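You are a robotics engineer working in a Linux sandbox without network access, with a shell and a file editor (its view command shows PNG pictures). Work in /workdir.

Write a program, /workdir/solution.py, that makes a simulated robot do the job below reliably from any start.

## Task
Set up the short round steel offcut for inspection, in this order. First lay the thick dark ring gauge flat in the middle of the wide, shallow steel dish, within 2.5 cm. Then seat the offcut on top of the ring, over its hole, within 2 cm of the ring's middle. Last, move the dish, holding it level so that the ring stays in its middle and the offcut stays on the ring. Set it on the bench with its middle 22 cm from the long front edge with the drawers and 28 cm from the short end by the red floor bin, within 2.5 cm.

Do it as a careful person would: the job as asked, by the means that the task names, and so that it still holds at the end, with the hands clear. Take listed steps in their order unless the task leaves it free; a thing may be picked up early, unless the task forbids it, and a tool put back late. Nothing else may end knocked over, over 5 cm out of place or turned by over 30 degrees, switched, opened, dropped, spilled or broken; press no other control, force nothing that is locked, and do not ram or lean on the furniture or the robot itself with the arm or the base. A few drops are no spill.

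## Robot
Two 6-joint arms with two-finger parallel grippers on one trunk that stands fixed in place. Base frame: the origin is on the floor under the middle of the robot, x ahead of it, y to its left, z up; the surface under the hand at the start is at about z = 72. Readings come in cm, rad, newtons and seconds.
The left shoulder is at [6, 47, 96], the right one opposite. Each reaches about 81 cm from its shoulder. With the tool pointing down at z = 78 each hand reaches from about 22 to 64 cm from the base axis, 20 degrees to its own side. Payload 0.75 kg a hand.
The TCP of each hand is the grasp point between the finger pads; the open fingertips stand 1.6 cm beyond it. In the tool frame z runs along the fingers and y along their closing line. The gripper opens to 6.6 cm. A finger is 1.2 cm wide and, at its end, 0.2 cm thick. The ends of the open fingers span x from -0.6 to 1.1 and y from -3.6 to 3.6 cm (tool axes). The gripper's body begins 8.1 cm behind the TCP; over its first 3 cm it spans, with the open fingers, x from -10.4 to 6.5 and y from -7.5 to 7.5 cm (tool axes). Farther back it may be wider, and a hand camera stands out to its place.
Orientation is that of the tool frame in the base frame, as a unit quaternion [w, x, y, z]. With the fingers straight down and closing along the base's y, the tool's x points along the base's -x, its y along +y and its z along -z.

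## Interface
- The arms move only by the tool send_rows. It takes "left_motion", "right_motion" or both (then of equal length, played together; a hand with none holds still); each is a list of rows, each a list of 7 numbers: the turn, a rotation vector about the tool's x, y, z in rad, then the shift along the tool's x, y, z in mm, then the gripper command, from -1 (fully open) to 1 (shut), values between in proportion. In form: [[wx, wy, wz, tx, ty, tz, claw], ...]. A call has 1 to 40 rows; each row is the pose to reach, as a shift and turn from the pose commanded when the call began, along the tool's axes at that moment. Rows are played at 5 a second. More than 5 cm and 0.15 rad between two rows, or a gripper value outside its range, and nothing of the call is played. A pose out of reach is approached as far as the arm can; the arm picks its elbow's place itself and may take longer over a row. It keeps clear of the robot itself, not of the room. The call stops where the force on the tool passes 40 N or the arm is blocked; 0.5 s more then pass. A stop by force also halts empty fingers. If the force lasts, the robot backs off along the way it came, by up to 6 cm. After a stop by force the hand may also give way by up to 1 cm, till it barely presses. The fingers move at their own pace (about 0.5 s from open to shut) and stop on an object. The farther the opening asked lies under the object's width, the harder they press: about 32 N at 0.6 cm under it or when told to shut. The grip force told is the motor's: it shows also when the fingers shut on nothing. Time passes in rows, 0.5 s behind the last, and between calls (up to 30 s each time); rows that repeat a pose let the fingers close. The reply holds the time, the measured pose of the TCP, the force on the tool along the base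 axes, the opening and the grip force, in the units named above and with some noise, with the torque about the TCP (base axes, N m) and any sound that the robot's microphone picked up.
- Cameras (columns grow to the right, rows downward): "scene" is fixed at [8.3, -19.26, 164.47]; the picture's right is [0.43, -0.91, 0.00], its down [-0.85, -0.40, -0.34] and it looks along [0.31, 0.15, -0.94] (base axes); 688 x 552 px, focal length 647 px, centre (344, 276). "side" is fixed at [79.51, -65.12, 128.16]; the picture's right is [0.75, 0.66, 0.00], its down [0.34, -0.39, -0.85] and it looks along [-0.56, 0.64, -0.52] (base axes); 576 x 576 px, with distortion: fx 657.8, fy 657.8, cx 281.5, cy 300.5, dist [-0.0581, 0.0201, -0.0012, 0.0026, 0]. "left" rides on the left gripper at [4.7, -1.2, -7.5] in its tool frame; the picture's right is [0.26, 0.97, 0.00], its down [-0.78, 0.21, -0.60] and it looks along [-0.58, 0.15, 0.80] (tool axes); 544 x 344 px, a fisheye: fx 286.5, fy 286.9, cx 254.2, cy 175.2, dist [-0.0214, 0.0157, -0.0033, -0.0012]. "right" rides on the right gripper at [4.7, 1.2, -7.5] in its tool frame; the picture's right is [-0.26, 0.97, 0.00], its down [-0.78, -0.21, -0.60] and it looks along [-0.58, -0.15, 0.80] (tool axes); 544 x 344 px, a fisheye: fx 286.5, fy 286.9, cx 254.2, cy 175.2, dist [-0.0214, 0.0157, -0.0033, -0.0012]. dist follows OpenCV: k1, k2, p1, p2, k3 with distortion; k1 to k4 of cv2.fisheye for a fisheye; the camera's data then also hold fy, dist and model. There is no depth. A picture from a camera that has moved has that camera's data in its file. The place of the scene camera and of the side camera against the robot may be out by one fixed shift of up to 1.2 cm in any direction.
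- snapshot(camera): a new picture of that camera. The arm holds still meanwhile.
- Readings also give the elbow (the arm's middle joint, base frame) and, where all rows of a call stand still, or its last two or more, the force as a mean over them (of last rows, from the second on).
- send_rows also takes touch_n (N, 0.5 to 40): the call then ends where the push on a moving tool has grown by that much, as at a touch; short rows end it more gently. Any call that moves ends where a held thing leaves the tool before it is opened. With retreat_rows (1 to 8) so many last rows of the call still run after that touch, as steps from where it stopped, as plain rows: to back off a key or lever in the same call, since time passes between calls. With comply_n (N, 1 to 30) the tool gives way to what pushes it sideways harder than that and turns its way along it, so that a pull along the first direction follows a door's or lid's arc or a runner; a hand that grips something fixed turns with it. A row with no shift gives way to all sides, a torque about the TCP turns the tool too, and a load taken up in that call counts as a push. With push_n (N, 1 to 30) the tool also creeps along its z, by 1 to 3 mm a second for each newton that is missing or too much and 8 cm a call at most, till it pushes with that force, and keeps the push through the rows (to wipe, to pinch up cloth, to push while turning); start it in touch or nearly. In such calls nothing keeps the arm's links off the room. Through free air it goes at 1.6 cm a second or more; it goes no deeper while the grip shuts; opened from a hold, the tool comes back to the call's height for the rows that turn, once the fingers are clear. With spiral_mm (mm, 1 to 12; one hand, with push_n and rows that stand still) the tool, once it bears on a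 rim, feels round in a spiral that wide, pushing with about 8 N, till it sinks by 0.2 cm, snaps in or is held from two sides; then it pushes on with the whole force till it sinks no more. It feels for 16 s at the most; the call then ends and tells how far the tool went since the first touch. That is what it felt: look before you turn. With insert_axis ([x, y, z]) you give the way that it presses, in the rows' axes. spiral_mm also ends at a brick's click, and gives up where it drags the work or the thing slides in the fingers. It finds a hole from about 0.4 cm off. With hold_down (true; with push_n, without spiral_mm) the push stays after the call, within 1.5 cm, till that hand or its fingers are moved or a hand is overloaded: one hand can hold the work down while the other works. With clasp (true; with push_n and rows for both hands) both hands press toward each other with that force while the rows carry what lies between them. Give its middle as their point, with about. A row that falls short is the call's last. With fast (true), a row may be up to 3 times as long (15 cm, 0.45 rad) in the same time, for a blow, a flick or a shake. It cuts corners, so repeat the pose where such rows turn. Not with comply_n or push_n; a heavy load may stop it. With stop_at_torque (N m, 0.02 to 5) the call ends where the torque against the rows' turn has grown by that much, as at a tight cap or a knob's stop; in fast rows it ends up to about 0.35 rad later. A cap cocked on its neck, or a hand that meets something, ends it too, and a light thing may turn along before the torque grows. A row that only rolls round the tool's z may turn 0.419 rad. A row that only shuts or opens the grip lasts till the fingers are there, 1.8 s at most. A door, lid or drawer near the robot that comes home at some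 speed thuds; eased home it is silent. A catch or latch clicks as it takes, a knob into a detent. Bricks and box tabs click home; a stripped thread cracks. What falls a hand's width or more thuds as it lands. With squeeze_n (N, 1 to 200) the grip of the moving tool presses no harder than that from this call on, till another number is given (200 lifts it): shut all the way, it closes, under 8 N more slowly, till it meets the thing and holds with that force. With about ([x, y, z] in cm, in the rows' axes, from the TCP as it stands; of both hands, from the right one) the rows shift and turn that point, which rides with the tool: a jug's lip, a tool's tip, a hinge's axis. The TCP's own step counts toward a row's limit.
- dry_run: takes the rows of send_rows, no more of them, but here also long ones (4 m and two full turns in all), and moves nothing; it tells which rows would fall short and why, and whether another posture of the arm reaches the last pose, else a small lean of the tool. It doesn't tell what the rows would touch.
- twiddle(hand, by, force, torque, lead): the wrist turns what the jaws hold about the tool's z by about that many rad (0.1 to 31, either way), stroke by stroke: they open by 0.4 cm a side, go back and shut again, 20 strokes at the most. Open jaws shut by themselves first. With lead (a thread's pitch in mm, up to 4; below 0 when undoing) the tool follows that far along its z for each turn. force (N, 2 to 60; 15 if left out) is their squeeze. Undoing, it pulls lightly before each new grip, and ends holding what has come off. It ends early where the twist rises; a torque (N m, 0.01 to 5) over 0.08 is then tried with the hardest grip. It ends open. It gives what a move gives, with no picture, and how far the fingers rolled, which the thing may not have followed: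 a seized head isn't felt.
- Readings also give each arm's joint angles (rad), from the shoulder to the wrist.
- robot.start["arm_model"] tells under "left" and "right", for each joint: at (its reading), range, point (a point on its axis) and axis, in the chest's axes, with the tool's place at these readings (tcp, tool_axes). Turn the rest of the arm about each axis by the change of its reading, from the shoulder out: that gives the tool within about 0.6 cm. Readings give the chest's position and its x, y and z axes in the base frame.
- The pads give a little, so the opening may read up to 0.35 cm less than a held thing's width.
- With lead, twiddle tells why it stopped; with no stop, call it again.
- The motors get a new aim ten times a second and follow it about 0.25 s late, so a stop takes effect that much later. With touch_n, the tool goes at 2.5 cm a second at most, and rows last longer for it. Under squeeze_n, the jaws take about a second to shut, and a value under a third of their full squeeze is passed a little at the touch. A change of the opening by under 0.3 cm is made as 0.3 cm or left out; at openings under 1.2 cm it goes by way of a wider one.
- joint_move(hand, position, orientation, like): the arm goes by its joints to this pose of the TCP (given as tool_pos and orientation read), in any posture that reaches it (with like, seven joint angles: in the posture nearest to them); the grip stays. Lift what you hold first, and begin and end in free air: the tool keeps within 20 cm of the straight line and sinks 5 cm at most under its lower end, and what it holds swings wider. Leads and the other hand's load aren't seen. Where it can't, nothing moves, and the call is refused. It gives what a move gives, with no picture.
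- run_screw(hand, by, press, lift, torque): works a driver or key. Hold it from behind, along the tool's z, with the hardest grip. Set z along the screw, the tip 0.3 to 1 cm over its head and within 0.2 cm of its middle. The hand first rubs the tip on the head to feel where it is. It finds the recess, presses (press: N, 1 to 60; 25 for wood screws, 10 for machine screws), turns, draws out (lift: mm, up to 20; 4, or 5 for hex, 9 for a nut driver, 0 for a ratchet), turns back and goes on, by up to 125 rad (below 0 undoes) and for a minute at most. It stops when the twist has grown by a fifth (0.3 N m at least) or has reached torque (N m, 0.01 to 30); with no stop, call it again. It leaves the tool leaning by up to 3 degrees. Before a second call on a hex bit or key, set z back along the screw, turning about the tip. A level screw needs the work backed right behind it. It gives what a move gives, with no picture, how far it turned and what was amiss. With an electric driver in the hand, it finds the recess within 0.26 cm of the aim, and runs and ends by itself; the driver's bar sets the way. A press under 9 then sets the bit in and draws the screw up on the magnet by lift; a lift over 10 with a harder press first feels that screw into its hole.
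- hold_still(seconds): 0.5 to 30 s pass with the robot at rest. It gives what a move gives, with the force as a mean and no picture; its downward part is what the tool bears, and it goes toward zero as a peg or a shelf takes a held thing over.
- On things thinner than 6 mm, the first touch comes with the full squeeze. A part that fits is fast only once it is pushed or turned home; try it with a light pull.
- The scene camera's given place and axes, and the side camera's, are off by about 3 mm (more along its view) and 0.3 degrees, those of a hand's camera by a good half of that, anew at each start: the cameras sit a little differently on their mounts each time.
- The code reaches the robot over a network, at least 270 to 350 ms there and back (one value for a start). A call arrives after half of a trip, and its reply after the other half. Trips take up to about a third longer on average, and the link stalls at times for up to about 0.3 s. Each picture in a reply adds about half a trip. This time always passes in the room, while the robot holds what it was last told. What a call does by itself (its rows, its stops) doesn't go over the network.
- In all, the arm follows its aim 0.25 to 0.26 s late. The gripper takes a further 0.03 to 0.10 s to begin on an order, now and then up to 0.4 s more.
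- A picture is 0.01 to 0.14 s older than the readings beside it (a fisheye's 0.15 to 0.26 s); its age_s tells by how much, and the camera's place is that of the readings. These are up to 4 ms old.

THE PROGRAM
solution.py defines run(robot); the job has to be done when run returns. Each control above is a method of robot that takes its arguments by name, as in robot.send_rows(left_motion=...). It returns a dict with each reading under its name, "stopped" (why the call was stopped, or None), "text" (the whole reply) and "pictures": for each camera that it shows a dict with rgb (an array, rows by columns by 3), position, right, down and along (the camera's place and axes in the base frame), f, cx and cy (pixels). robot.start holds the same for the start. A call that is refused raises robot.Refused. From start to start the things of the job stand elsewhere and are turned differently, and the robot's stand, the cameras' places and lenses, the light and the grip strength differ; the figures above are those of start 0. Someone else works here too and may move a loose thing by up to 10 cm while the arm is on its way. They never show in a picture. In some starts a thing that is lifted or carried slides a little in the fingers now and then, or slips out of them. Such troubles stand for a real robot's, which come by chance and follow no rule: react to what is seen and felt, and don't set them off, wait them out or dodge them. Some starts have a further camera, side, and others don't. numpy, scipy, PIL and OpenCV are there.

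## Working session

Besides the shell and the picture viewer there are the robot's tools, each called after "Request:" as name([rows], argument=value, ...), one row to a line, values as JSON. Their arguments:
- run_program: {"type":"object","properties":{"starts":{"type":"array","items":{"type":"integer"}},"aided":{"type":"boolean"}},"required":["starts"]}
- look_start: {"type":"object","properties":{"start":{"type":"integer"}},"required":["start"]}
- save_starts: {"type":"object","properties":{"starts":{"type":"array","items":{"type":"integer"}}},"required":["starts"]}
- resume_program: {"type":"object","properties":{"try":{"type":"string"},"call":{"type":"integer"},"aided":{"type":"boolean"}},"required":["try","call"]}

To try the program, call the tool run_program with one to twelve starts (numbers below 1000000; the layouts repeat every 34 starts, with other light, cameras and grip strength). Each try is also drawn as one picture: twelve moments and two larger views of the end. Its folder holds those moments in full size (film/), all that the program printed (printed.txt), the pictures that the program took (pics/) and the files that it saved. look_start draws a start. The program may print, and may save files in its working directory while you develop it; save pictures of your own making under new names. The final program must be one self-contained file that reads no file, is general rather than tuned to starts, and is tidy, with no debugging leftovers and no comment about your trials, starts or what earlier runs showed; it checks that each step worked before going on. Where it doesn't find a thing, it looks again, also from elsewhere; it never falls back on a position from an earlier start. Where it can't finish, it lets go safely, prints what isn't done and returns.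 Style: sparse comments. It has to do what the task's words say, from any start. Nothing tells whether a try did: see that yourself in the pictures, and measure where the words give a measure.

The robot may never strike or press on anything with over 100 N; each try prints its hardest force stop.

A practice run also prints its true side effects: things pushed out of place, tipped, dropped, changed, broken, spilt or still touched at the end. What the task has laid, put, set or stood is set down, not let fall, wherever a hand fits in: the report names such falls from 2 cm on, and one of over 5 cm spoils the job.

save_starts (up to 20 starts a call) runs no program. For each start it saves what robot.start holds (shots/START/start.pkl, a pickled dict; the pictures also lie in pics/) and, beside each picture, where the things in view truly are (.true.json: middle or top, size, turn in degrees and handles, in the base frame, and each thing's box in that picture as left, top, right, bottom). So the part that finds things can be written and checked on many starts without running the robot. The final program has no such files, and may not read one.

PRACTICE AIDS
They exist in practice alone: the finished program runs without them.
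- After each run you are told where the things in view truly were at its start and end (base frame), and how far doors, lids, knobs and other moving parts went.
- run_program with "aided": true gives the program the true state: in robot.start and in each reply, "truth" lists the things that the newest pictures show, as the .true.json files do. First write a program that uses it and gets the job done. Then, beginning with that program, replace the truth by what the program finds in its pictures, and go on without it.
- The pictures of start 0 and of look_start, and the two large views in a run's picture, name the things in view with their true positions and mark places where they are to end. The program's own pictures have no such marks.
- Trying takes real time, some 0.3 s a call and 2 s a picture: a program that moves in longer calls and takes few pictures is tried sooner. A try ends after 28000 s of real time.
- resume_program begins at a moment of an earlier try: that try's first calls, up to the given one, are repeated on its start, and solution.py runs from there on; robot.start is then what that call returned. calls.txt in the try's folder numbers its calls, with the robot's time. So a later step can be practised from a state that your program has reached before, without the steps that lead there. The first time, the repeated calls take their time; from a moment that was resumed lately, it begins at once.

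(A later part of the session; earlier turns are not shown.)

Request:
run_program(starts=[200,201,202,203,204,205,206,207,208,209,210,211])

```text
start 200: the program ran to its end; ended at 359 s after 177 calls; force stops 1, the hardest at 40 N; side effects: none; picture: runs/029_start200/film.png
truly, at the start (base frame, cm): thread ring gauge middle [41.2, -8.6, 73.2], turned 84.0 degrees; steel parts dish middle [31.0, -39.1, 74.1], turned 102.0 degrees; steel offcut middle [31.2, -19.2, 72.7], turned 166.0 degrees; steel bench top top [49.0, -60.0, 72.0], turned -180.0 degrees; bolt middle [49.0, -9.6, 72.9], turned 180.0 degrees; black stop button middle [61.6, -47.5, 79.1], slid to -0.0 (shut 0.0, open 0.4); green start button middle [61.6, -41.0, 79.1], slid to -0.0 (shut 0.0, open 0.4); blue reset button middle [61.6, -54.0, 79.1], slid to -0.0 (shut 0.0, open 0.4); outfeed switch middle [61.6, -34.0, 79.7], turned to 0.0 degrees (shut 0.0, open 60.0); red emergency stop middle [63.0, -61.3, 80.9], slid to 0.0 (shut 0.0, open 0.6); infeed switch middle [61.6, -27.0, 79.7], turned to 0.0 degrees (shut 0.0, open 60.0); grey jog pusher button middle [71.5, -47.5, 79.1], slid to -0.0 (shut 0.0, open 0.4); white jog dies button middle [71.5, -41.0, 79.1], slid to -0.0 (shut 0.0, open 0.4); bronze drive nut middle [65.0, -2.0, 74.0], turned -160.0 degrees; yellow zero button middle [71.5, -54.0, 79.1], slid to -0.0 (shut 0.0, open 0.4); work lamp switch middle [71.5, -34.0, 79.7], turned to 60.0 degrees (shut 0.0, open 60.0)
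truly, at the end (base frame, cm): thread ring gauge middle [36.6, 10.3, 74.6], turned 61.0 degrees; steel parts dish middle [36.3, 10.5, 74.1], turned 89.0 degrees; steel offcut middle [36.5, 9.2, 76.5], turned 126.0 degrees; steel bench top top [49.0, -60.0, 72.0], turned -180.0 degrees; red emergency stop middle [63.0, -61.3, 80.9], slid to 0.0 (shut 0.0, open 0.6); blue reset button middle [61.6, -54.0, 79.1], slid to -0.0 (shut 0.0, open 0.4); black stop button middle [61.6, -47.5, 79.1], slid to -0.0 (shut 0.0, open 0.4); green start button middle [61.6, -41.0, 79.1], slid to -0.0 (shut 0.0, open 0.4); yellow zero button middle [71.5, -54.0, 79.1], slid to -0.0 (shut 0.0, open 0.4); outfeed switch middle [61.6, -34.0, 79.7], turned to 0.0 degrees (shut 0.0, open 60.0); grey jog pusher button middle [71.5, -47.5, 79.1], slid to -0.0 (shut 0.0, open 0.4); white jog dies button middle [71.5, -41.0, 79.1], slid to -0.0 (shut 0.0, open 0.4); gauge jaw middle [73.0, -76.0, 76.1], slid to 0.0 (shut 0.0, open 10.0)
truly, parts that move: black stop button slides from 0 (shut) to 4 (open) mm: -0 at the start, -0 to -0 on the way, -0 at the end; green start button slides from 0 (shut) to 4 (open) mm: -0 at the start, -0 to -0 on the way, -0 at the end; blue reset button slides from 0 (shut) to 4 (open) mm: -0 at the start, -0 to -0 on the way, -0 at the end; outfeed switch turns from 0 (shut) to 60 (open) degrees: 0 at the start, 0 to 0 on the way, 0 at the end; red emergency stop slides from 0 (shut) to 6 (open) mm: 0 at the start, 0 to 0 on the way, 0 at the end; infeed switch turns from 0 (shut) to 60 (open) degrees: 0 at the start, 0 to 0 on the way, 0 at the end; grey jog pusher button slides from 0 (shut) to 4 (open) mm: -0 at the start, -0 to -0 on the way, -0 at the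 end; white jog dies button slides from 0 (shut) to 4 (open) mm: -0 at the start, -0 to -0 on the way, -0 at the end
Setback: the right arm stopped in row 8 (right hand): the held thing left the tool; the commanded pose is now the measured one.
Setback: the right arm stopped in row 8 (right hand): the held thing left the tool; the commanded pose is now the measured one.
Setback: the dish has shifted in the fingers.
Setback: the dish has shifted in the fingers.
Done.

start 201: the program ran to its end; ended at 236 s after 109 calls; force stops 0; side effects: none; picture: runs/029_start201/film.png
truly, at the start (base frame, cm): thread ring gauge middle [36.9, -6.2, 73.2], turned 49.0 degrees; steel parts dish middle [41.5, -44.8, 74.1], turned -37.0 degrees; steel offcut middle [42.6, -12.9, 72.7], turned 101.0 degrees; steel bench top top [54.0, -65.0, 72.0], turned 180.0 degrees; outfeed switch middle [66.6, -39.0, 79.7], turned to 0.0 degrees (shut 0.0, open 60.0); green start button middle [66.6, -46.0, 79.1], slid to -0.0 (shut 0.0, open 0.4); infeed switch middle [66.6, -32.0, 79.7], turned to 0.0 degrees (shut 0.0, open 60.0); black stop button middle [66.6, -52.5, 79.1], slid to -0.0 (shut 0.0, open 0.4); blue reset button middle [66.6, -59.0, 79.1], slid to -0.0 (shut 0.0, open 0.4); bolt middle [54.0, -12.0, 72.9], turned 180.0 degrees; red emergency stop middle [68.0, -66.3, 80.9], slid to 0.0 (shut 0.0, open 0.6)
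truly, at the end (base frame, cm): thread ring gauge middle [40.8, 7.6, 74.6], turned 0.0 degrees; steel parts dish middle [40.9, 6.9, 74.1], turned -31.0 degrees; steel offcut middle [40.3, 6.8, 76.5], turned 59.0 degrees; steel bench top top [54.0, -65.0, 72.0], turned 180.0 degrees; blue reset button middle [66.6, -59.0, 79.1], slid to -0.0 (shut 0.0, open 0.4); red emergency stop middle [68.0, -66.3, 80.9], slid to 0.0 (shut 0.0, open 0.6); black stop button middle [66.6, -52.5, 79.1], slid to -0.0 (shut 0.0, open 0.4); green start button middle [66.6, -46.0, 79.1], slid to -0.0 (shut 0.0, open 0.4); outfeed switch middle [66.6, -39.0, 79.7], turned to 0.0 degrees (shut 0.0, open 60.0); grey jog pusher button middle [76.5, -52.5, 79.1], slid to -0.0 (shut 0.0, open 0.4)
truly, parts that move: outfeed switch turns from 0 (shut) to 60 (open) degrees: 0 at the start, 0 to 0 on the way, 0 at the end; green start button slides from 0 (shut) to 4 (open) mm: -0 at the start, -0 to -0 on the way, -0 at the end; infeed switch turns from 0 (shut) to 60 (open) degrees: 0 at the start, 0 to 0 on the way, 0 at the end; black stop button slides from 0 (shut) to 4 (open) mm: -0 at the start, -0 to -0 on the way, -0 at the end; blue reset button slides from 0 (shut) to 4 (open) mm: -0 at the start, -0 to -0 on the way, -0 at the end; red emergency stop slides from 0 (shut) to 6 (open) mm: 0 at the start, 0 to 0 on the way, 0 at the end; yellow zero button slides from 0 (shut) to 4 (open) mm: -0 at the start, -0 to -0 on the way, -0 at the end; grey jog pusher button slides from 0 (shut) to 4 (open) mm: -0 at the start, -0 to -0 on the way, -0 at the end
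Done.

start 202: the program ran to its end; ended at 279 s after 134 calls; force stops 1, the hardest at 40 N; side effects: none; picture: runs/029_start202/film.png
truly, at the start (base frame, cm): thread ring gauge middle [45.6, -10.4, 73.2], turned -29.0 degrees; steel parts dish middle [29.9, -24.3, 74.1], turned -99.0 degrees; steel offcut middle [37.2, -3.1, 72.7], turned 153.0 degrees; bolt middle [54.0, -1.0, 72.9], turned 180.0 degrees; infeed switch middle [66.6, -32.0, 79.7], turned to 0.0 degrees (shut 0.0, open 60.0); bronze drive nut middle [71.0, 2.0, 74.0], turned -140.0 degrees; outfeed switch middle [66.6, -39.0, 79.7], turned to 0.0 degrees (shut 0.0, open 60.0); bronze drive nut middle [70.0, -7.0, 74.0], turned -160.0 degrees; green start button middle [66.6, -46.0, 79.1], slid to -0.0 (shut 0.0, open 0.4); left bench drawer middle [37.5, -15.0, 60.3], slid to 0.0 (shut 0.0, open 38.0); oil can middle [76.0, 26.0, 81.3], turned -172.0 degrees; bronze drive nut middle [71.0, -15.0, 74.0], turned 180.0 degrees; black stop button middle [66.6, -52.5, 79.1], slid to -0.0 (shut 0.0, open 0.4); open tin of grease middle [80.0, 11.5, 73.5], turned 180.0 degrees; coolant pump switch middle [76.5, -32.0, 79.7], turned to 60.0 degrees (shut 0.0, open 60.0); work lamp switch middle [76.5, -39.0, 79.7], turned to 60.0 degrees (shut 0.0, open 60.0)
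truly, at the end (base frame, cm): thread ring gauge middle [40.8, 7.4, 74.6], turned -37.0 degrees; steel parts dish middle [40.6, 7.2, 74.1], turned -107.0 degrees; steel offcut middle [40.7, 7.2, 76.5], turned 137.0 degrees; steel bench top top [54.0, -65.0, 72.0], turned 180.0 degrees; infeed switch middle [66.6, -32.0, 79.7], turned to 0.0 degrees (shut 0.0, open 60.0)
truly, parts that move: infeed switch turns from 0 (shut) to 60 (open) degrees: 0 at the start, 0 to 0 on the way, 0 at the end; outfeed switch turns from 0 (shut) to 60 (open) degrees: 0 at the start, 0 to 0 on the way, 0 at the end; green start button slides from 0 (shut) to 4 (open) mm: -0 at the start, -0 to -0 on the way, -0 at the end; left bench drawer slides from 0 (shut) to 380 (open) mm: 0 at the start, 0 to 0 on the way, 0 at the end; black stop button slides from 0 (shut) to 4 (open) mm: -0 at the start, -0 to -0 on the way, -0 at the end; coolant pump switch turns from 0 (shut) to 60 (open) degrees: 60 at the start, 60 to 60 on the way, 60 at the end; work lamp switch turns from 0 (shut) to 60 (open) degrees: 60 at the start, 60 to 60 on the way, 60 at the end; yellow zero button slides from 0 (shut) to 4 (open) mm: -0 at the start, -0 to -0 on the way, -0 at the end
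Setback: the right arm stopped in row 7 (right hand): the force on the tool passed its limit at 40 N (the readings are from after the stop); the commanded pose is now the measured one.
Done.

start 203: the program ran to its end; ended at 273 s after 125 calls; force stops 0; side effects: none; picture: runs/029_start203/film.png
truly, at the start (base frame, cm): thread ring gauge middle [45.6, 0.7, 73.2], turned -159.0 degrees; steel parts dish middle [50.9, -28.4, 74.1], turned 88.0 degrees; steel offcut middle [23.7, -0.8, 72.7], turned -150.0 degrees; steel bench top top [54.0, -60.0, 72.0], turned -180.0 degrees; bolt middle [54.0, 4.1, 72.9], turned 180.0 degrees; infeed switch middle [66.6, -27.0, 79.7], turned to 0.0 degrees (shut 0.0, open 60.0); outfeed switch middle [66.6, -34.0, 79.7], turned to 0.0 degrees (shut 0.0, open 60.0); bronze drive nut middle [70.0, -2.0, 74.0], turned -160.0 degrees; bronze drive nut middle [71.0, 7.0, 74.0], turned -140.0 degrees; green start button middle [66.6, -41.0, 79.1], slid to -0.0 (shut 0.0, open 0.4); bronze drive nut middle [71.0, -10.0, 74.0], turned 180.0 degrees; black stop button middle [66.6, -47.5, 79.1], slid to -0.0 (shut 0.0, open 0.4); blue reset button middle [66.6, -54.0, 79.1], slid to -0.0 (shut 0.0, open 0.4); oil can middle [76.0, 31.0, 81.3], turned -172.0 degrees
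truly, at the end (base frame, cm): thread ring gauge middle [41.5, 11.4, 74.6], turned -175.0 degrees; steel parts dish middle [41.1, 11.3, 74.1], turned 92.0 degrees; steel offcut middle [41.2, 11.0, 76.5], turned 166.0 degrees; steel bench top top [54.0, -60.0, 72.0], turned -180.0 degrees; red emergency stop middle [68.0, -61.3, 80.9], slid to 0.0 (shut 0.0, open 0.6); blue reset button middle [66.6, -54.0, 79.1], slid to -0.0 (shut 0.0, open 0.4); black stop button middle [66.6, -47.5, 79.1], slid to -0.0 (shut 0.0, open 0.4); green start button middle [66.6, -41.0, 79.1], slid to -0.0 (shut 0.0, open 0.4); outfeed switch middle [66.6, -34.0, 79.7], turned to 0.0 degrees (shut 0.0, open 60.0); yellow zero button middle [76.5, -54.0, 79.1], slid to -0.0 (shut 0.0, open 0.4)
truly, parts that move: infeed switch turns from 0 (shut) to 60 (open) degrees: 0 at the start, 0 to 0 on the way, 0 at the end; outfeed switch turns from 0 (shut) to 60 (open) degrees: 0 at the start, 0 to 0 on the way, 0 at the end; green start button slides from 0 (shut) to 4 (open) mm: -0 at the start, -0 to -0 on the way, -0 at the end; black stop button slides from 0 (shut) to 4 (open) mm: -0 at the start, -0 to -0 on the way, -0 at the end; blue reset button slides from 0 (shut) to 4 (open) mm: -0 at the start, -0 to -0 on the way, -0 at the end; red emergency stop slides from 0 (shut) to 6 (open) mm: 0 at the start, 0 to 0 on the way, 0 at the end; yellow zero button slides from 0 (shut) to 4 (open) mm: -0 at the start, -0 to -0 on the way, -0 at the end; coolant pump switch turns from 0 (shut) to 60 (open) degrees: 60 at the start, 60 to 60 on the way, 60 at the end
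Setback: the right arm stopped in row 9 (right hand): the held thing left the tool; the commanded pose is now the measured one.
Done.

start 204: the program ran to its end; ended at 402 s after 189 calls; force stops 0; side effects: none; picture: runs/029_start204/film.png
truly, at the start (base frame, cm): thread ring gauge middle [51.6, 4.3, 73.2], turned -104.0 degrees; steel parts dish middle [37.8, -34.8, 74.1], turned -86.0 degrees; steel offcut middle [46.4, -5.9, 72.7], turned 91.0 degrees; steel bench top top [54.0, -60.0, 72.0], turned -180.0 degrees; infeed switch middle [66.6, -27.0, 79.7], turned to 0.0 degrees (shut 0.0, open 60.0); outfeed switch middle [66.6, -34.0, 79.7], turned to 0.0 degrees (shut 0.0, open 60.0); green start button middle [66.6, -41.0, 79.1], slid to -0.0 (shut 0.0, open 0.4); black stop button middle [66.6, -47.5, 79.1], slid to -0.0 (shut 0.0, open 0.4); coolant pump switch middle [76.5, -27.0, 79.7], turned to 60.0 degrees (shut 0.0, open 60.0); work lamp switch middle [76.5, -34.0, 79.7], turned to 60.0 degrees (shut 0.0, open 60.0); left bench drawer middle [37.5, -10.0, 60.3], slid to 0.0 (shut 0.0, open 38.0); white jog dies button middle [76.5, -41.0, 79.1], slid to -0.0 (shut 0.0, open 0.4); bolt middle [61.5, -2.0, 72.9], turned 180.0 degrees; bronze drive nut middle [71.0, -10.0, 74.0], turned 180.0 degrees; grey jog pusher button middle [76.5, -47.5, 79.1], slid to -0.0 (shut 0.0, open 0.4); red emergency stop middle [68.0, -61.3, 80.9], slid to 0.0 (shut 0.0, open 0.6)
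truly, at the end (base frame, cm): thread ring gauge middle [41.9, 11.9, 74.6], turned -178.0 degrees; steel parts dish middle [41.4, 12.0, 74.1], turned -97.0 degrees; steel offcut middle [41.8, 11.8, 76.5], turned 41.0 degrees; green start button middle [66.6, -41.0, 79.1], slid to -0.0 (shut 0.0, open 0.4); outfeed switch middle [66.6, -34.0, 79.7], turned to 0.0 degrees (shut 0.0, open 60.0)
truly, parts that move: infeed switch turns from 0 (shut) to 60 (open) degrees: 0 at the start, 0 to 0 on the way, 0 at the end; outfeed switch turns from 0 (shut) to 60 (open) degrees: 0 at the start, 0 to 0 on the way, 0 at the end; green start button slides from 0 (shut) to 4 (open) mm: -0 at the start, -0 to -0 on the way, -0 at the end; black stop button slides from 0 (shut) to 4 (open) mm: -0 at the start, -0 to -0 on the way, -0 at the end; coolant pump switch turns from 0 (shut) to 60 (open) degrees: 60 at the start, 60 to 60 on the way, 60 at the end; work lamp switch turns from 0 (shut) to 60 (open) degrees: 60 at the start, 60 to 60 on the way, 60 at the end; left bench drawer slides from 0 (shut) to 380 (open) mm: 0 at the start, 0 to 0 on the way, 0 at the end; white jog dies button slides from 0 (shut) to 4 (open) mm: -0 at the start, -0 to -0 on the way, -0 at the end
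Setback: the left arm stopped in row 18 (left hand): the held thing left the tool; the commanded pose is now the measured one.
Setback: the dish is not where it was.
Setback: the dish has shifted in the fingers.
Done.

start 205: the program ran to its end; ended at 240 s after 115 calls; force stops 0; side effects: none; picture: runs/029_start205/film.png
truly, at the start (base frame, cm): thread ring gauge middle [47.8, -19.4, 73.2], turned -96.0 degrees; steel parts dish middle [33.6, -35.8, 74.1], turned -101.0 degrees; steel offcut middle [27.5, -16.7, 72.7], turned 180.0 degrees; outfeed switch middle [61.6, -39.0, 79.7], turned to 0.0 degrees (shut 0.0, open 60.0); bolt middle [49.0, -3.6, 72.9], turned 180.0 degrees; green start button middle [61.6, -46.0, 79.1], slid to -0.0 (shut 0.0, open 0.4); infeed switch middle [61.6, -32.0, 79.7], turned to 0.0 degrees (shut 0.0, open 60.0); black stop button middle [61.6, -52.5, 79.1], slid to -0.0 (shut 0.0, open 0.4); blue reset button middle [61.6, -59.0, 79.1], slid to -0.0 (shut 0.0, open 0.4); work lamp switch middle [71.5, -39.0, 79.7], turned to 60.0 degrees (shut 0.0, open 60.0); white jog dies button middle [71.5, -46.0, 79.1], slid to -0.0 (shut 0.0, open 0.4); coolant pump switch middle [71.5, -32.0, 79.7], turned to 60.0 degrees (shut 0.0, open 60.0); grey jog pusher button middle [71.5, -52.5, 79.1], slid to -0.0 (shut 0.0, open 0.4); bronze drive nut middle [65.0, -7.0, 74.0], turned -160.0 degrees; bronze drive nut middle [66.0, 2.0, 74.0], turned -140.0 degrees; yellow zero button middle [71.5, -59.0, 79.1], slid to -0.0 (shut 0.0, open 0.4)
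truly, at the end (base frame, cm): thread ring gauge middle [36.8, 7.4, 74.6], turned -96.0 degrees; steel parts dish middle [36.4, 7.0, 74.1], turned -102.0 degrees; steel offcut middle [36.9, 6.7, 76.5], turned 164.0 degrees; steel bench top top [49.0, -65.0, 72.0], turned -180.0 degrees; red emergency stop middle [63.0, -66.3, 80.9], slid to 0.0 (shut 0.0, open 0.6); outfeed switch middle [61.6, -39.0, 79.7], turned to 0.0 degrees (shut 0.0, open 60.0); infeed switch middle [61.6, -32.0, 79.7], turned to 0.0 degrees (shut 0.0, open 60.0)
truly, parts that move: outfeed switch turns from 0 (shut) to 60 (open) degrees: 0 at the start, 0 to 0 on the way, 0 at the end; green start button slides from 0 (shut) to 4 (open) mm: -0 at the start, -0 to -0 on the way, -0 at the end; infeed switch turns from 0 (shut) to 60 (open) degrees: 0 at the start, 0 to 0 on the way, 0 at the end; black stop button slides from 0 (shut) to 4 (open) mm: -0 at the start, -0 to -0 on the way, -0 at the end; blue reset button slides from 0 (shut) to 4 (open) mm: -0 at the start, -0 to -0 on the way, -0 at the end; work lamp switch turns from 0 (shut) to 60 (open) degrees: 60 at the start, 60 to 60 on the way, 60 at the end; white jog dies button slides from 0 (shut) to 4 (open) mm: -0 at the start, -0 to -0 on the way, -0 at the end; coolant pump switch turns from 0 (shut) to 60 (open) degrees: 60 at the start, 60 to 60 on the way, 60 at the end
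Done.

start 206: the program ran to its end; ended at 356 s after 172 calls; force stops 0; side effects: none; picture: runs/029_start206/film.png
truly, at the start (base frame, cm): thread ring gauge middle [29.3, -3.1, 73.2], turned 93.0 degrees; steel parts dish middle [31.0, -26.5, 74.1], turned 89.0 degrees; steel offcut middle [37.5, -10.1, 72.7], turned 112.0 degrees; outfeed switch middle [71.6, -34.0, 79.7], turned to 0.0 degrees (shut 0.0, open 60.0); green start button middle [71.6, -41.0, 79.1], slid to -0.0 (shut 0.0, open 0.4); black stop button middle [71.6, -47.5, 79.1], slid to -0.0 (shut 0.0, open 0.4); infeed switch middle [71.6, -27.0, 79.7], turned to 0.0 degrees (shut 0.0, open 60.0); bolt middle [49.5, -2.0, 72.9], turned 180.0 degrees; blue reset button middle [71.6, -54.0, 79.1], slid to -0.0 (shut 0.0, open 0.4); red emergency stop middle [73.0, -61.3, 80.9], slid to 0.0 (shut 0.0, open 0.6); left bench drawer middle [42.5, -10.0, 60.3], slid to 0.0 (shut 0.0, open 38.0)
truly, at the end (base frame, cm): thread ring gauge middle [46.2, 12.2, 74.6], turned 65.0 degrees; steel parts dish middle [46.1, 12.2, 74.1], turned 92.0 degrees; steel offcut middle [46.4, 11.2, 76.5], turned 113.0 degrees
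truly, parts that move: outfeed switch turns from 0 (shut) to 60 (open) degrees: 0 at the start, 0 to 0 on the way, 0 at the end; green start button slides from 0 (shut) to 4 (open) mm: -0 at the start, -0 to -0 on the way, -0 at the end; black stop button slides from 0 (shut) to 4 (open) mm: -0 at the start, -0 to -0 on the way, -0 at the end; infeed switch turns from 0 (shut) to 60 (open) degrees: 0 at the start, 0 to 0 on the way, 0 at the end; blue reset button slides from 0 (shut) to 4 (open) mm: -0 at the start, -0 to -0 on the way, -0 at the end; red emergency stop slides from 0 (shut) to 6 (open) mm: 0 at the start, 0 to 0 on the way, 0 at the end; left bench drawer slides from 0 (shut) to 380 (open) mm: 0 at the start, 0 to 0 on the way, 0 at the end
Setback: the dish is not where it was.
Setback: the ring is not where it was.
Done.

start 207: the program ran to its end; ended at 285 s after 134 calls; force stops 0; side effects: none; picture: runs/029_start207/film.png
truly, at the start (base frame, cm): thread ring gauge middle [49.4, -12.6, 73.2], turned -176.0 degrees; steel parts dish middle [31.3, -28.2, 74.1], turned -89.0 degrees; steel offcut middle [31.8, -2.1, 72.7], turned 62.0 degrees; steel bench top top [59.0, -60.0, 72.0], turned 180.0 degrees; bolt middle [52.3, -2.0, 72.9], turned 180.0 degrees; left bench drawer middle [42.5, -10.0, 60.3], slid to 0.0 (shut 0.0, open 38.0); infeed switch middle [71.6, -27.0, 79.7], turned to 0.0 degrees (shut 0.0, open 60.0); outfeed switch middle [71.6, -34.0, 79.7], turned to 0.0 degrees (shut 0.0, open 60.0); green start button middle [71.6, -41.0, 79.1], slid to -0.0 (shut 0.0, open 0.4)
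truly, at the end (base frame, cm): thread ring gauge middle [47.0, 11.9, 74.6], turned -167.0 degrees; steel parts dish middle [46.4, 11.6, 74.1], turned -81.0 degrees; steel offcut middle [46.9, 11.2, 76.5], turned 53.0 degrees; steel bench top top [59.0, -60.0, 72.0], turned 180.0 degrees; red emergency stop middle [73.0, -61.3, 80.9], slid to 0.0 (shut 0.0, open 0.6); blue reset button middle [71.6, -54.0, 79.1], slid to -0.0 (shut 0.0, open 0.4); black stop button middle [71.6, -47.5, 79.1], slid to -0.0 (shut 0.0, open 0.4); green start button middle [71.6, -41.0, 79.1], slid to -0.0 (shut 0.0, open 0.4)
truly, parts that move: left bench drawer slides from 0 (shut) to 380 (open) mm: 0 at the start, 0 to 0 on the way, 0 at the end; infeed switch turns from 0 (shut) to 60 (open) degrees: 0 at the start, 0 to 0 on the way, 0 at the end; outfeed switch turns from 0 (shut) to 60 (open) degrees: 0 at the start, 0 to 0 on the way, 0 at the end; green start button slides from 0 (shut) to 4 (open) mm: -0 at the start, -0 to -0 on the way, -0 at the end; blue reset button slides from 0 (shut) to 4 (open) mm: -0 at the start, -0 to -0 on the way, -0 at the end; black stop button slides from 0 (shut) to 4 (open) mm: -0 at the start, -0 to -0 on the way, -0 at the end; coolant pump switch turns from 0 (shut) to 60 (open) degrees: 60 at the start, 60 to 60 on the way, 60 at the end; work lamp switch turns from 0 (shut) to 60 (open) degrees: 60 at the start, 60 to 60 on the way, 60 at the end
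Done.

start 208: the program ran to its end; ended at 318 s after 151 calls; force stops 0; side effects: none; picture: runs/029_start208/film.png
truly, at the start (base frame, cm): thread ring gauge middle [49.7, -23.5, 73.2], turned 85.0 degrees; steel parts dish middle [42.2, -43.1, 74.1], turned -11.0 degrees; steel offcut middle [37.1, -9.1, 72.7], turned -179.0 degrees; steel bench top top [59.0, -60.0, 72.0], turned -180.0 degrees; left bench drawer middle [42.5, -10.0, 60.3], slid to 0.0 (shut 0.0, open 38.0); bolt middle [59.0, -15.8, 72.9], turned 180.0 degrees
truly, at the end (base frame, cm): thread ring gauge middle [46.5, 12.1, 74.6], turned 69.0 degrees; steel parts dish middle [46.4, 12.2, 74.1], turned -1.0 degrees; steel offcut middle [46.4, 11.4, 76.5], turned 162.0 degrees; steel bench top top [59.0, -60.0, 72.0], turned -180.0 degrees; red emergency stop middle [73.0, -61.3, 80.9], slid to 0.0 (shut 0.0, open 0.6); blue reset button middle [71.6, -54.0, 79.1], slid to -0.0 (shut 0.0, open 0.4); black stop button middle [71.6, -47.5, 79.1], slid to -0.0 (shut 0.0, open 0.4); green start button middle [71.6, -41.0, 79.1], slid to -0.0 (shut 0.0, open 0.4)
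truly, parts that move: left bench drawer slides from 0 (shut) to 380 (open) mm: 0 at the start, 0 to 0 on the way, 0 at the end; red emergency stop slides from 0 (shut) to 6 (open) mm: 0 at the start, 0 to 0 on the way, 0 at the end; blue reset button slides from 0 (shut) to 4 (open) mm: -0 at the start, -0 to -0 on the way, -0 at the end; black stop button slides from 0 (shut) to 4 (open) mm: -0 at the start, -0 to -0 on the way, -0 at the end; green start button slides from 0 (shut) to 4 (open) mm: -0 at the start, -0 to -0 on the way, -0 at the end; infeed switch turns from 0 (shut) to 60 (open) degrees: 0 at the start, 0 to 0 on the way, 0 at the end; outfeed switch turns from 0 (shut) to 60 (open) degrees: 0 at the start, 0 to 0 on the way, 0 at the end; coolant pump switch turns from 0 (shut) to 60 (open) degrees: 60 at the start, 60 to 60 on the way, 60 at the end
Setback: the ring is not where it was.
Done.

start 209: the program ran to its end; ended at 275 s after 136 calls; force stops 0; side effects: none; picture: runs/029_start209/film.png
truly, at the start (base frame, cm): thread ring gauge middle [48.6, -32.6, 73.2], turned 108.0 degrees; steel parts dish middle [44.9, -47.5, 74.1], turned 147.0 degrees; steel offcut middle [25.6, -35.9, 72.7], turned 52.0 degrees; steel bench top top [54.0, -65.0, 72.0], turned 180.0 degrees; green start button middle [66.6, -46.0, 79.1], slid to -0.0 (shut 0.0, open 0.4); black stop button middle [66.6, -52.5, 79.1], slid to -0.0 (shut 0.0, open 0.4); outfeed switch middle [66.6, -39.0, 79.7], turned to 0.0 degrees (shut 0.0, open 60.0); bolt middle [54.0, -25.4, 72.9], turned 180.0 degrees; blue reset button middle [66.6, -59.0, 79.1], slid to -0.0 (shut 0.0, open 0.4); infeed switch middle [66.6, -32.0, 79.7], turned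 to 0.0 degrees (shut 0.0, open 60.0); red emergency stop middle [68.0, -66.3, 80.9], slid to 0.0 (shut 0.0, open 0.6)
truly, at the end (base frame, cm): thread ring gauge middle [41.3, 7.1, 74.6], turned 114.0 degrees; steel parts dish middle [41.0, 6.9, 74.1], turned 159.0 degrees; steel offcut middle [41.4, 7.1, 76.5], turned 55.0 degrees; steel bench top top [54.0, -65.0, 72.0], turned 180.0 degrees; blue reset button middle [66.6, -59.0, 79.1], slid to -0.0 (shut 0.0, open 0.4); black stop button middle [66.6, -52.5, 79.1], slid to -0.0 (shut 0.0, open 0.4); red emergency stop middle [68.0, -66.3, 80.9], slid to 0.0 (shut 0.0, open 0.6); green start button middle [66.6, -46.0, 79.1], slid to -0.0 (shut 0.0, open 0.4); outfeed switch middle [66.6, -39.0, 79.7], turned to 0.0 degrees (shut 0.0, open 60.0); infeed switch middle [66.6, -32.0, 79.7], turned to 0.0 degrees (shut 0.0, open 60.0)
truly, parts that move: green start button slides from 0 (shut) to 4 (open) mm: -0 at the start, -0 to -0 on the way, -0 at the end; black stop button slides from 0 (shut) to 4 (open) mm: -0 at the start, -0 to -0 on the way, -0 at the end; outfeed switch turns from 0 (shut) to 60 (open) degrees: 0 at the start, 0 to 0 on the way, 0 at the end; blue reset button slides from 0 (shut) to 4 (open) mm: -0 at the start, -0 to -0 on the way, -0 at the end; infeed switch turns from 0 (shut) to 60 (open) degrees: 0 at the start, 0 to 0 on the way, 0 at the end; red emergency stop slides from 0 (shut) to 6 (open) mm: 0 at the start, 0 to 0 on the way, 0 at the end; yellow zero button slides from 0 (shut) to 4 (open) mm: -0 at the start, -0 to -0 on the way, -0 at the end; grey jog pusher button slides from 0 (shut) to 4 (open) mm: -0 at the start, -0 to -0 on the way, -0 at the end
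Setback: the dish has shifted in the fingers.
Done.

start 210: the program ran to its end; ended at 281 s after 138 calls; force stops 0; side effects: none; picture: runs/029_start210/film.png
truly, at the start (base frame, cm): thread ring gauge middle [39.5, -12.9, 73.2], turned -61.0 degrees; steel parts dish middle [48.6, -36.9, 74.1], turned -36.0 degrees; steel offcut middle [36.5, -6.3, 72.7], turned 165.0 degrees; steel bench top top [54.0, -60.0, 72.0], turned 180.0 degrees; outfeed switch middle [66.6, -34.0, 79.7], turned to 0.0 degrees (shut 0.0, open 60.0); green start button middle [66.6, -41.0, 79.1], slid to -0.0 (shut 0.0, open 0.4); infeed switch middle [66.6, -27.0, 79.7], turned to 0.0 degrees (shut 0.0, open 60.0); black stop button middle [66.6, -47.5, 79.1], slid to -0.0 (shut 0.0, open 0.4); blue reset button middle [66.6, -54.0, 79.1], slid to -0.0 (shut 0.0, open 0.4); work lamp switch middle [76.5, -34.0, 79.7], turned to 60.0 degrees (shut 0.0, open 60.0); white jog dies button middle [76.5, -41.0, 79.1], slid to -0.0 (shut 0.0, open 0.4); red emergency stop middle [68.0, -61.3, 80.9], slid to 0.0 (shut 0.0, open 0.6); coolant pump switch middle [76.5, -27.0, 79.7], turned to 60.0 degrees (shut 0.0, open 60.0); grey jog pusher button middle [76.5, -47.5, 79.1], slid to -0.0 (shut 0.0, open 0.4); bolt middle [54.0, -4.9, 72.9], turned 180.0 degrees; yellow zero button middle [76.5, -54.0, 79.1], slid to -0.0 (shut 0.0, open 0.4)
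truly, at the end (base frame, cm): thread ring gauge middle [41.1, 12.0, 74.6], turned -111.0 degrees; steel parts dish middle [40.8, 12.1, 74.1], turned -36.0 degrees; steel offcut middle [41.0, 12.0, 76.5], turned 141.0 degrees; steel bench top top [54.0, -60.0, 72.0], turned 180.0 degrees; black stop button middle [66.6, -47.5, 79.1], slid to -0.0 (shut 0.0, open 0.4); green start button middle [66.6, -41.0, 79.1], slid to -0.0 (shut 0.0, open 0.4); outfeed switch middle [66.6, -34.0, 79.7], turned to 0.0 degrees (shut 0.0, open 60.0)
truly, parts that move: outfeed switch turns from 0 (shut) to 60 (open) degrees: 0 at the start, 0 to 0 on the way, 0 at the end; green start button slides from 0 (shut) to 4 (open) mm: -0 at the start, -0 to -0 on the way, -0 at the end; infeed switch turns from 0 (shut) to 60 (open) degrees: 0 at the start, 0 to 0 on the way, 0 at the end; black stop button slides from 0 (shut) to 4 (open) mm: -0 at the start, -0 to -0 on the way, -0 at the end; blue reset button slides from 0 (shut) to 4 (open) mm: -0 at the start, -0 to -0 on the way, -0 at the end; work lamp switch turns from 0 (shut) to 60 (open) degrees: 60 at the start, 60 to 60 on the way, 60 at the end; white jog dies button slides from 0 (shut) to 4 (open) mm: -0 at the start, -0 to -0 on the way, -0 at the end; red emergency stop slides from 0 (shut) to 6 (open) mm: 0 at the start, 0 to 0 on the way, 0 at the end
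Setback: the dish has shifted in the fingers.
Done.

start 211: the program ran to its end; ended at 219 s after 102 calls; force stops 0; side effects: none; picture: runs/029_start211/film.png
truly, at the start (base frame, cm): thread ring gauge middle [37.7, -13.9, 73.2], turned -179.0 degrees; steel parts dish middle [29.8, -31.5, 74.1], turned 163.0 degrees; steel offcut middle [30.2, -16.8, 72.7], turned -12.0 degrees; steel bench top top [49.0, -60.0, 72.0], turned -180.0 degrees; green start button middle [61.6, -41.0, 79.1], slid to -0.0 (shut 0.0, open 0.4); black stop button middle [61.6, -47.5, 79.1], slid to -0.0 (shut 0.0, open 0.4); outfeed switch middle [61.6, -34.0, 79.7], turned to 0.0 degrees (shut 0.0, open 60.0); blue reset button middle [61.6, -54.0, 79.1], slid to -0.0 (shut 0.0, open 0.4); bolt middle [49.0, -9.8, 72.9], turned 180.0 degrees; infeed switch middle [61.6, -27.0, 79.7], turned to 0.0 degrees (shut 0.0, open 60.0); red emergency stop middle [63.0, -61.3, 80.9], slid to 0.0 (shut 0.0, open 0.6); white jog dies button middle [71.5, -41.0, 79.1], slid to -0.0 (shut 0.0, open 0.4); grey jog pusher button middle [71.5, -47.5, 79.1], slid to -0.0 (shut 0.0, open 0.4); work lamp switch middle [71.5, -34.0, 79.7], turned to 60.0 degrees (shut 0.0, open 60.0); yellow zero button middle [71.5, -54.0, 79.1], slid to -0.0 (shut 0.0, open 0.4)
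truly, at the end (base frame, cm): thread ring gauge middle [36.2, 12.1, 74.6], turned 142.0 degrees; steel parts dish middle [36.2, 12.1, 74.1], turned 139.0 degrees; steel offcut middle [36.1, 11.4, 76.5], turned -52.0 degrees; steel bench top top [49.0, -60.0, 72.0], turned -180.0 degrees; outfeed switch middle [61.6, -34.0, 79.7], turned to 0.0 degrees (shut 0.0, open 60.0)
truly, parts that move: green start button slides from 0 (shut) to 4 (open) mm: -0 at the start, -0 to -0 on the way, -0 at the end; black stop button slides from 0 (shut) to 4 (open) mm: -0 at the start, -0 to -0 on the way, -0 at the end; outfeed switch turns from 0 (shut) to 60 (open) degrees: 0 at the start, 0 to 0 on the way, 0 at the end; blue reset button slides from 0 (shut) to 4 (open) mm: -0 at the start, -0 to -0 on the way, -0 at the end; infeed switch turns from 0 (shut) to 60 (open) degrees: 0 at the start, 0 to 0 on the way, 0 at the end; red emergency stop slides from 0 (shut) to 6 (open) mm: 0 at the start, 0 to 0 on the way, 0 at the end; white jog dies button slides from 0 (shut) to 4 (open) mm: -0 at the start, -0 to -0 on the way, -0 at the end; grey jog pusher button slides from 0 (shut) to 4 (open) mm: -0 at the start, -0 to -0 on the way, -0 at the end
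Done.
```

View /workdir/runs/029_start209/film.png

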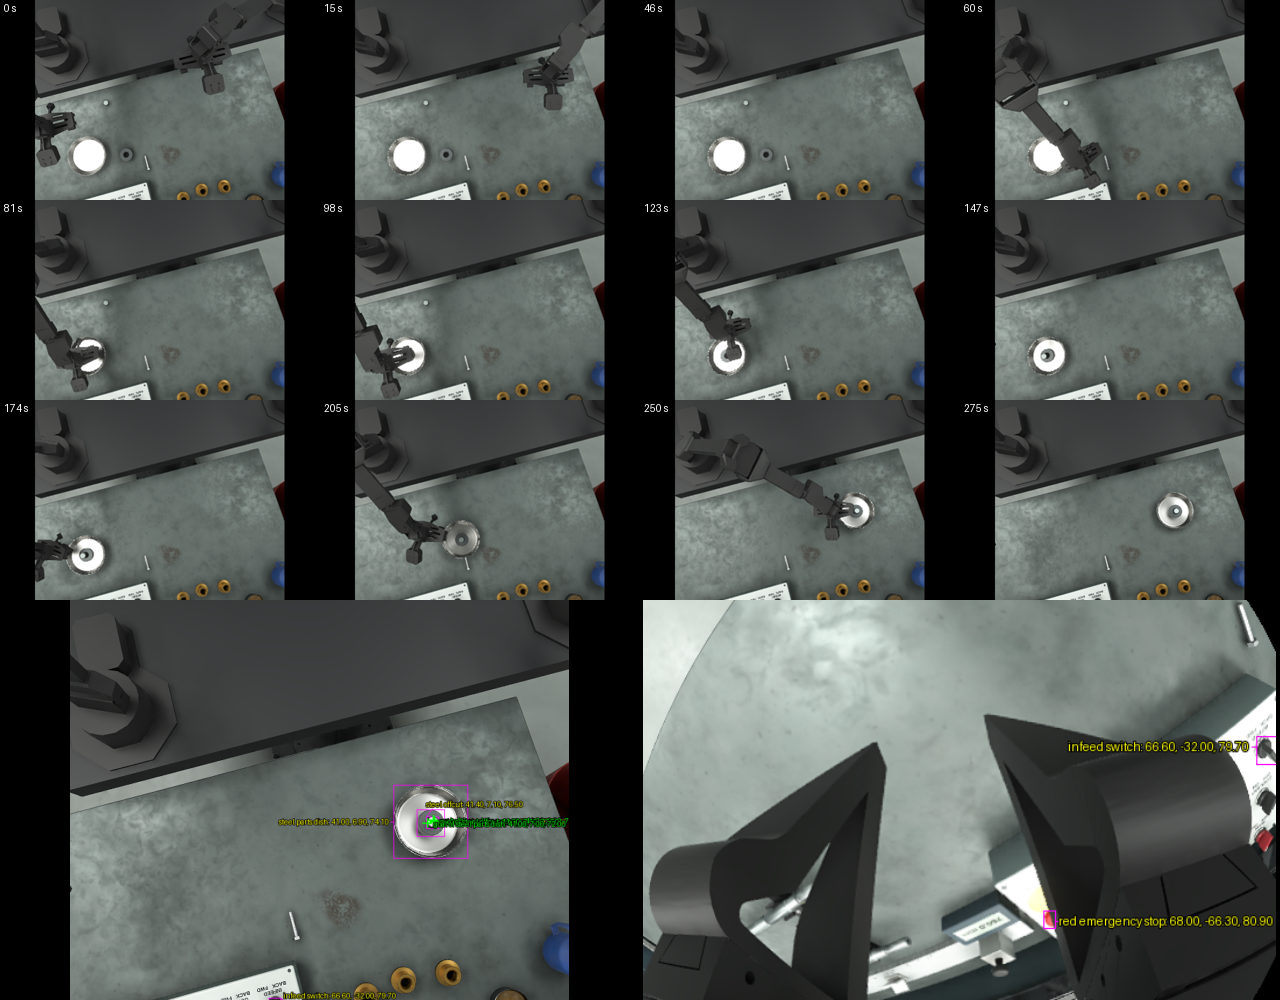

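```bash
cd /workdir/runs; ls 029_start209/pics | tr '\n' ' ' | cut -c1-900; echo; sed -n '78,104p' 029_start209/calls.txt | cut -c1-200; grep -n -i "stop" 029_start200/calls.txt 029_start202/calls.txt 029_start203/calls.txt 029_start204/calls.txt | cut -c1-260
```

```text
000_left.json 000_left.png 000_right.json 000_right.png 000_scene.json 000_scene.png 000_side.json 000_side.png 004_scene.json 004_scene.png 007_left.json 007_left.png 010_left.json 010_left.png 014_left.json 014_left.png 017_left.json 017_left.png 021_scene.json 021_scene.png 025_right.json 025_right.png 029_right.json 029_right.png 033_right.json 033_right.png 038_right.json 038_right.png 045_right.json 045_right.png 049_right.json 049_right.png 058_scene.json 058_scene.png 062_right.json 062_right.png 064_right.json 064_right.png 068_right.json 068_right.png 071_right.json 071_right.png 078_right.json 078_right.png 081_right.json 081_right.png 090_scene.json 090_scene.png 093_right.json 093_right.png 096_right.json 096_right.png 099_right.json 099_right.png 102_right.json 102_right.png 105_right.json 105_right.png 108_right.json 108_right.png 111_right.json 111_right.png 114_right.jso

78 161.7 s send_rows
79 163.2 s send_rows
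80 163.6 s snapshot
81 165.7 s send_rows
82 166.1 s snapshot
83 168.9 s send_rows
84 170.7 s send_rows
85 171.1 s snapshot
86 173.8 s send_rows
87 174.2 s snapshot
88 178.5 s send_rows
89 180.0 s send_rows
90 180.3 s snapshot
91 182.7 s send_rows
92 183.0 s snapshot
93 187.2 s send_rows
94 188.6 s send_rows
95 188.9 s snapshot
96 191.1 s send_rows
97 195.0 s send_rows
98 197.1 s send_rows
99 199.1 s send_rows
100 201.2 s send_rows
101 202.8 s send_rows
102 205.3 s send_rows
103 207.1 s send_rows
104 210.6 s send_rows
```

```bash
cd /workdir; wc -l solution.py dev/main.py; ls dev runs | head -120
```

```text
  1105 solution.py
  1127 dev/main.py
  2232 total
dev:
A.npy
aimstat.py
baleval.py
baleval2.py
band.py
brief.py
build.py
c1.png
calls.py
corridor.py
corridor2.py
crop.py
dgrip.py
equiv.py
exp1.py
exp2.py
exp_a.py
exp_b.py
exp_c.py
exp_d.py
falseeval.py
fit.py
fit2.py
fit3.py
forces.py
grip.py
held.py
hole.py
lag.py
ly.py
lydata.py
lyeval.py
m1.png
m2.png
m3.png
main.py
main_v0.py
main_v1.py
main_v2.py
main_v3.py
main_v3b.py
main_v4.py
main_v5.py
main_v6a.py
main_v6b.py
main_v6c.py
main_v6d.py
main_v7.py
mont.py
moved.py
o3.pkl
off.py
pinch.py
reg.py
seat.py
slips.py
summ.py
t1.py
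t10.py
t11.py
t12.py
t13.py
t2.py
t3.py
t4.py
t5.py
t6.py
t7.py
t8.py
t9.py
tail.py
util.py
vis.py

runs:
003_start1
004_start1
005_start2
006_start7
007_start7
008_start7
009_start7
010_start7
011_start7
012_start7
013_start0
013_start13
013_start14
014_start0
015_start0
015_start3
015_start4
015_start5
016_start10
016_start4
016_start5
016_start6
016_start8
016_start9
017_start11
017_start12
017_start15
017_start16
017_start17
017_start18
017_start19
017_start20
017_start21
017_start22
017_start23
017_start27
018_start1
018_start16
018_start2
018_start24
018_start25
018_start26
018_start28
018_start29
```

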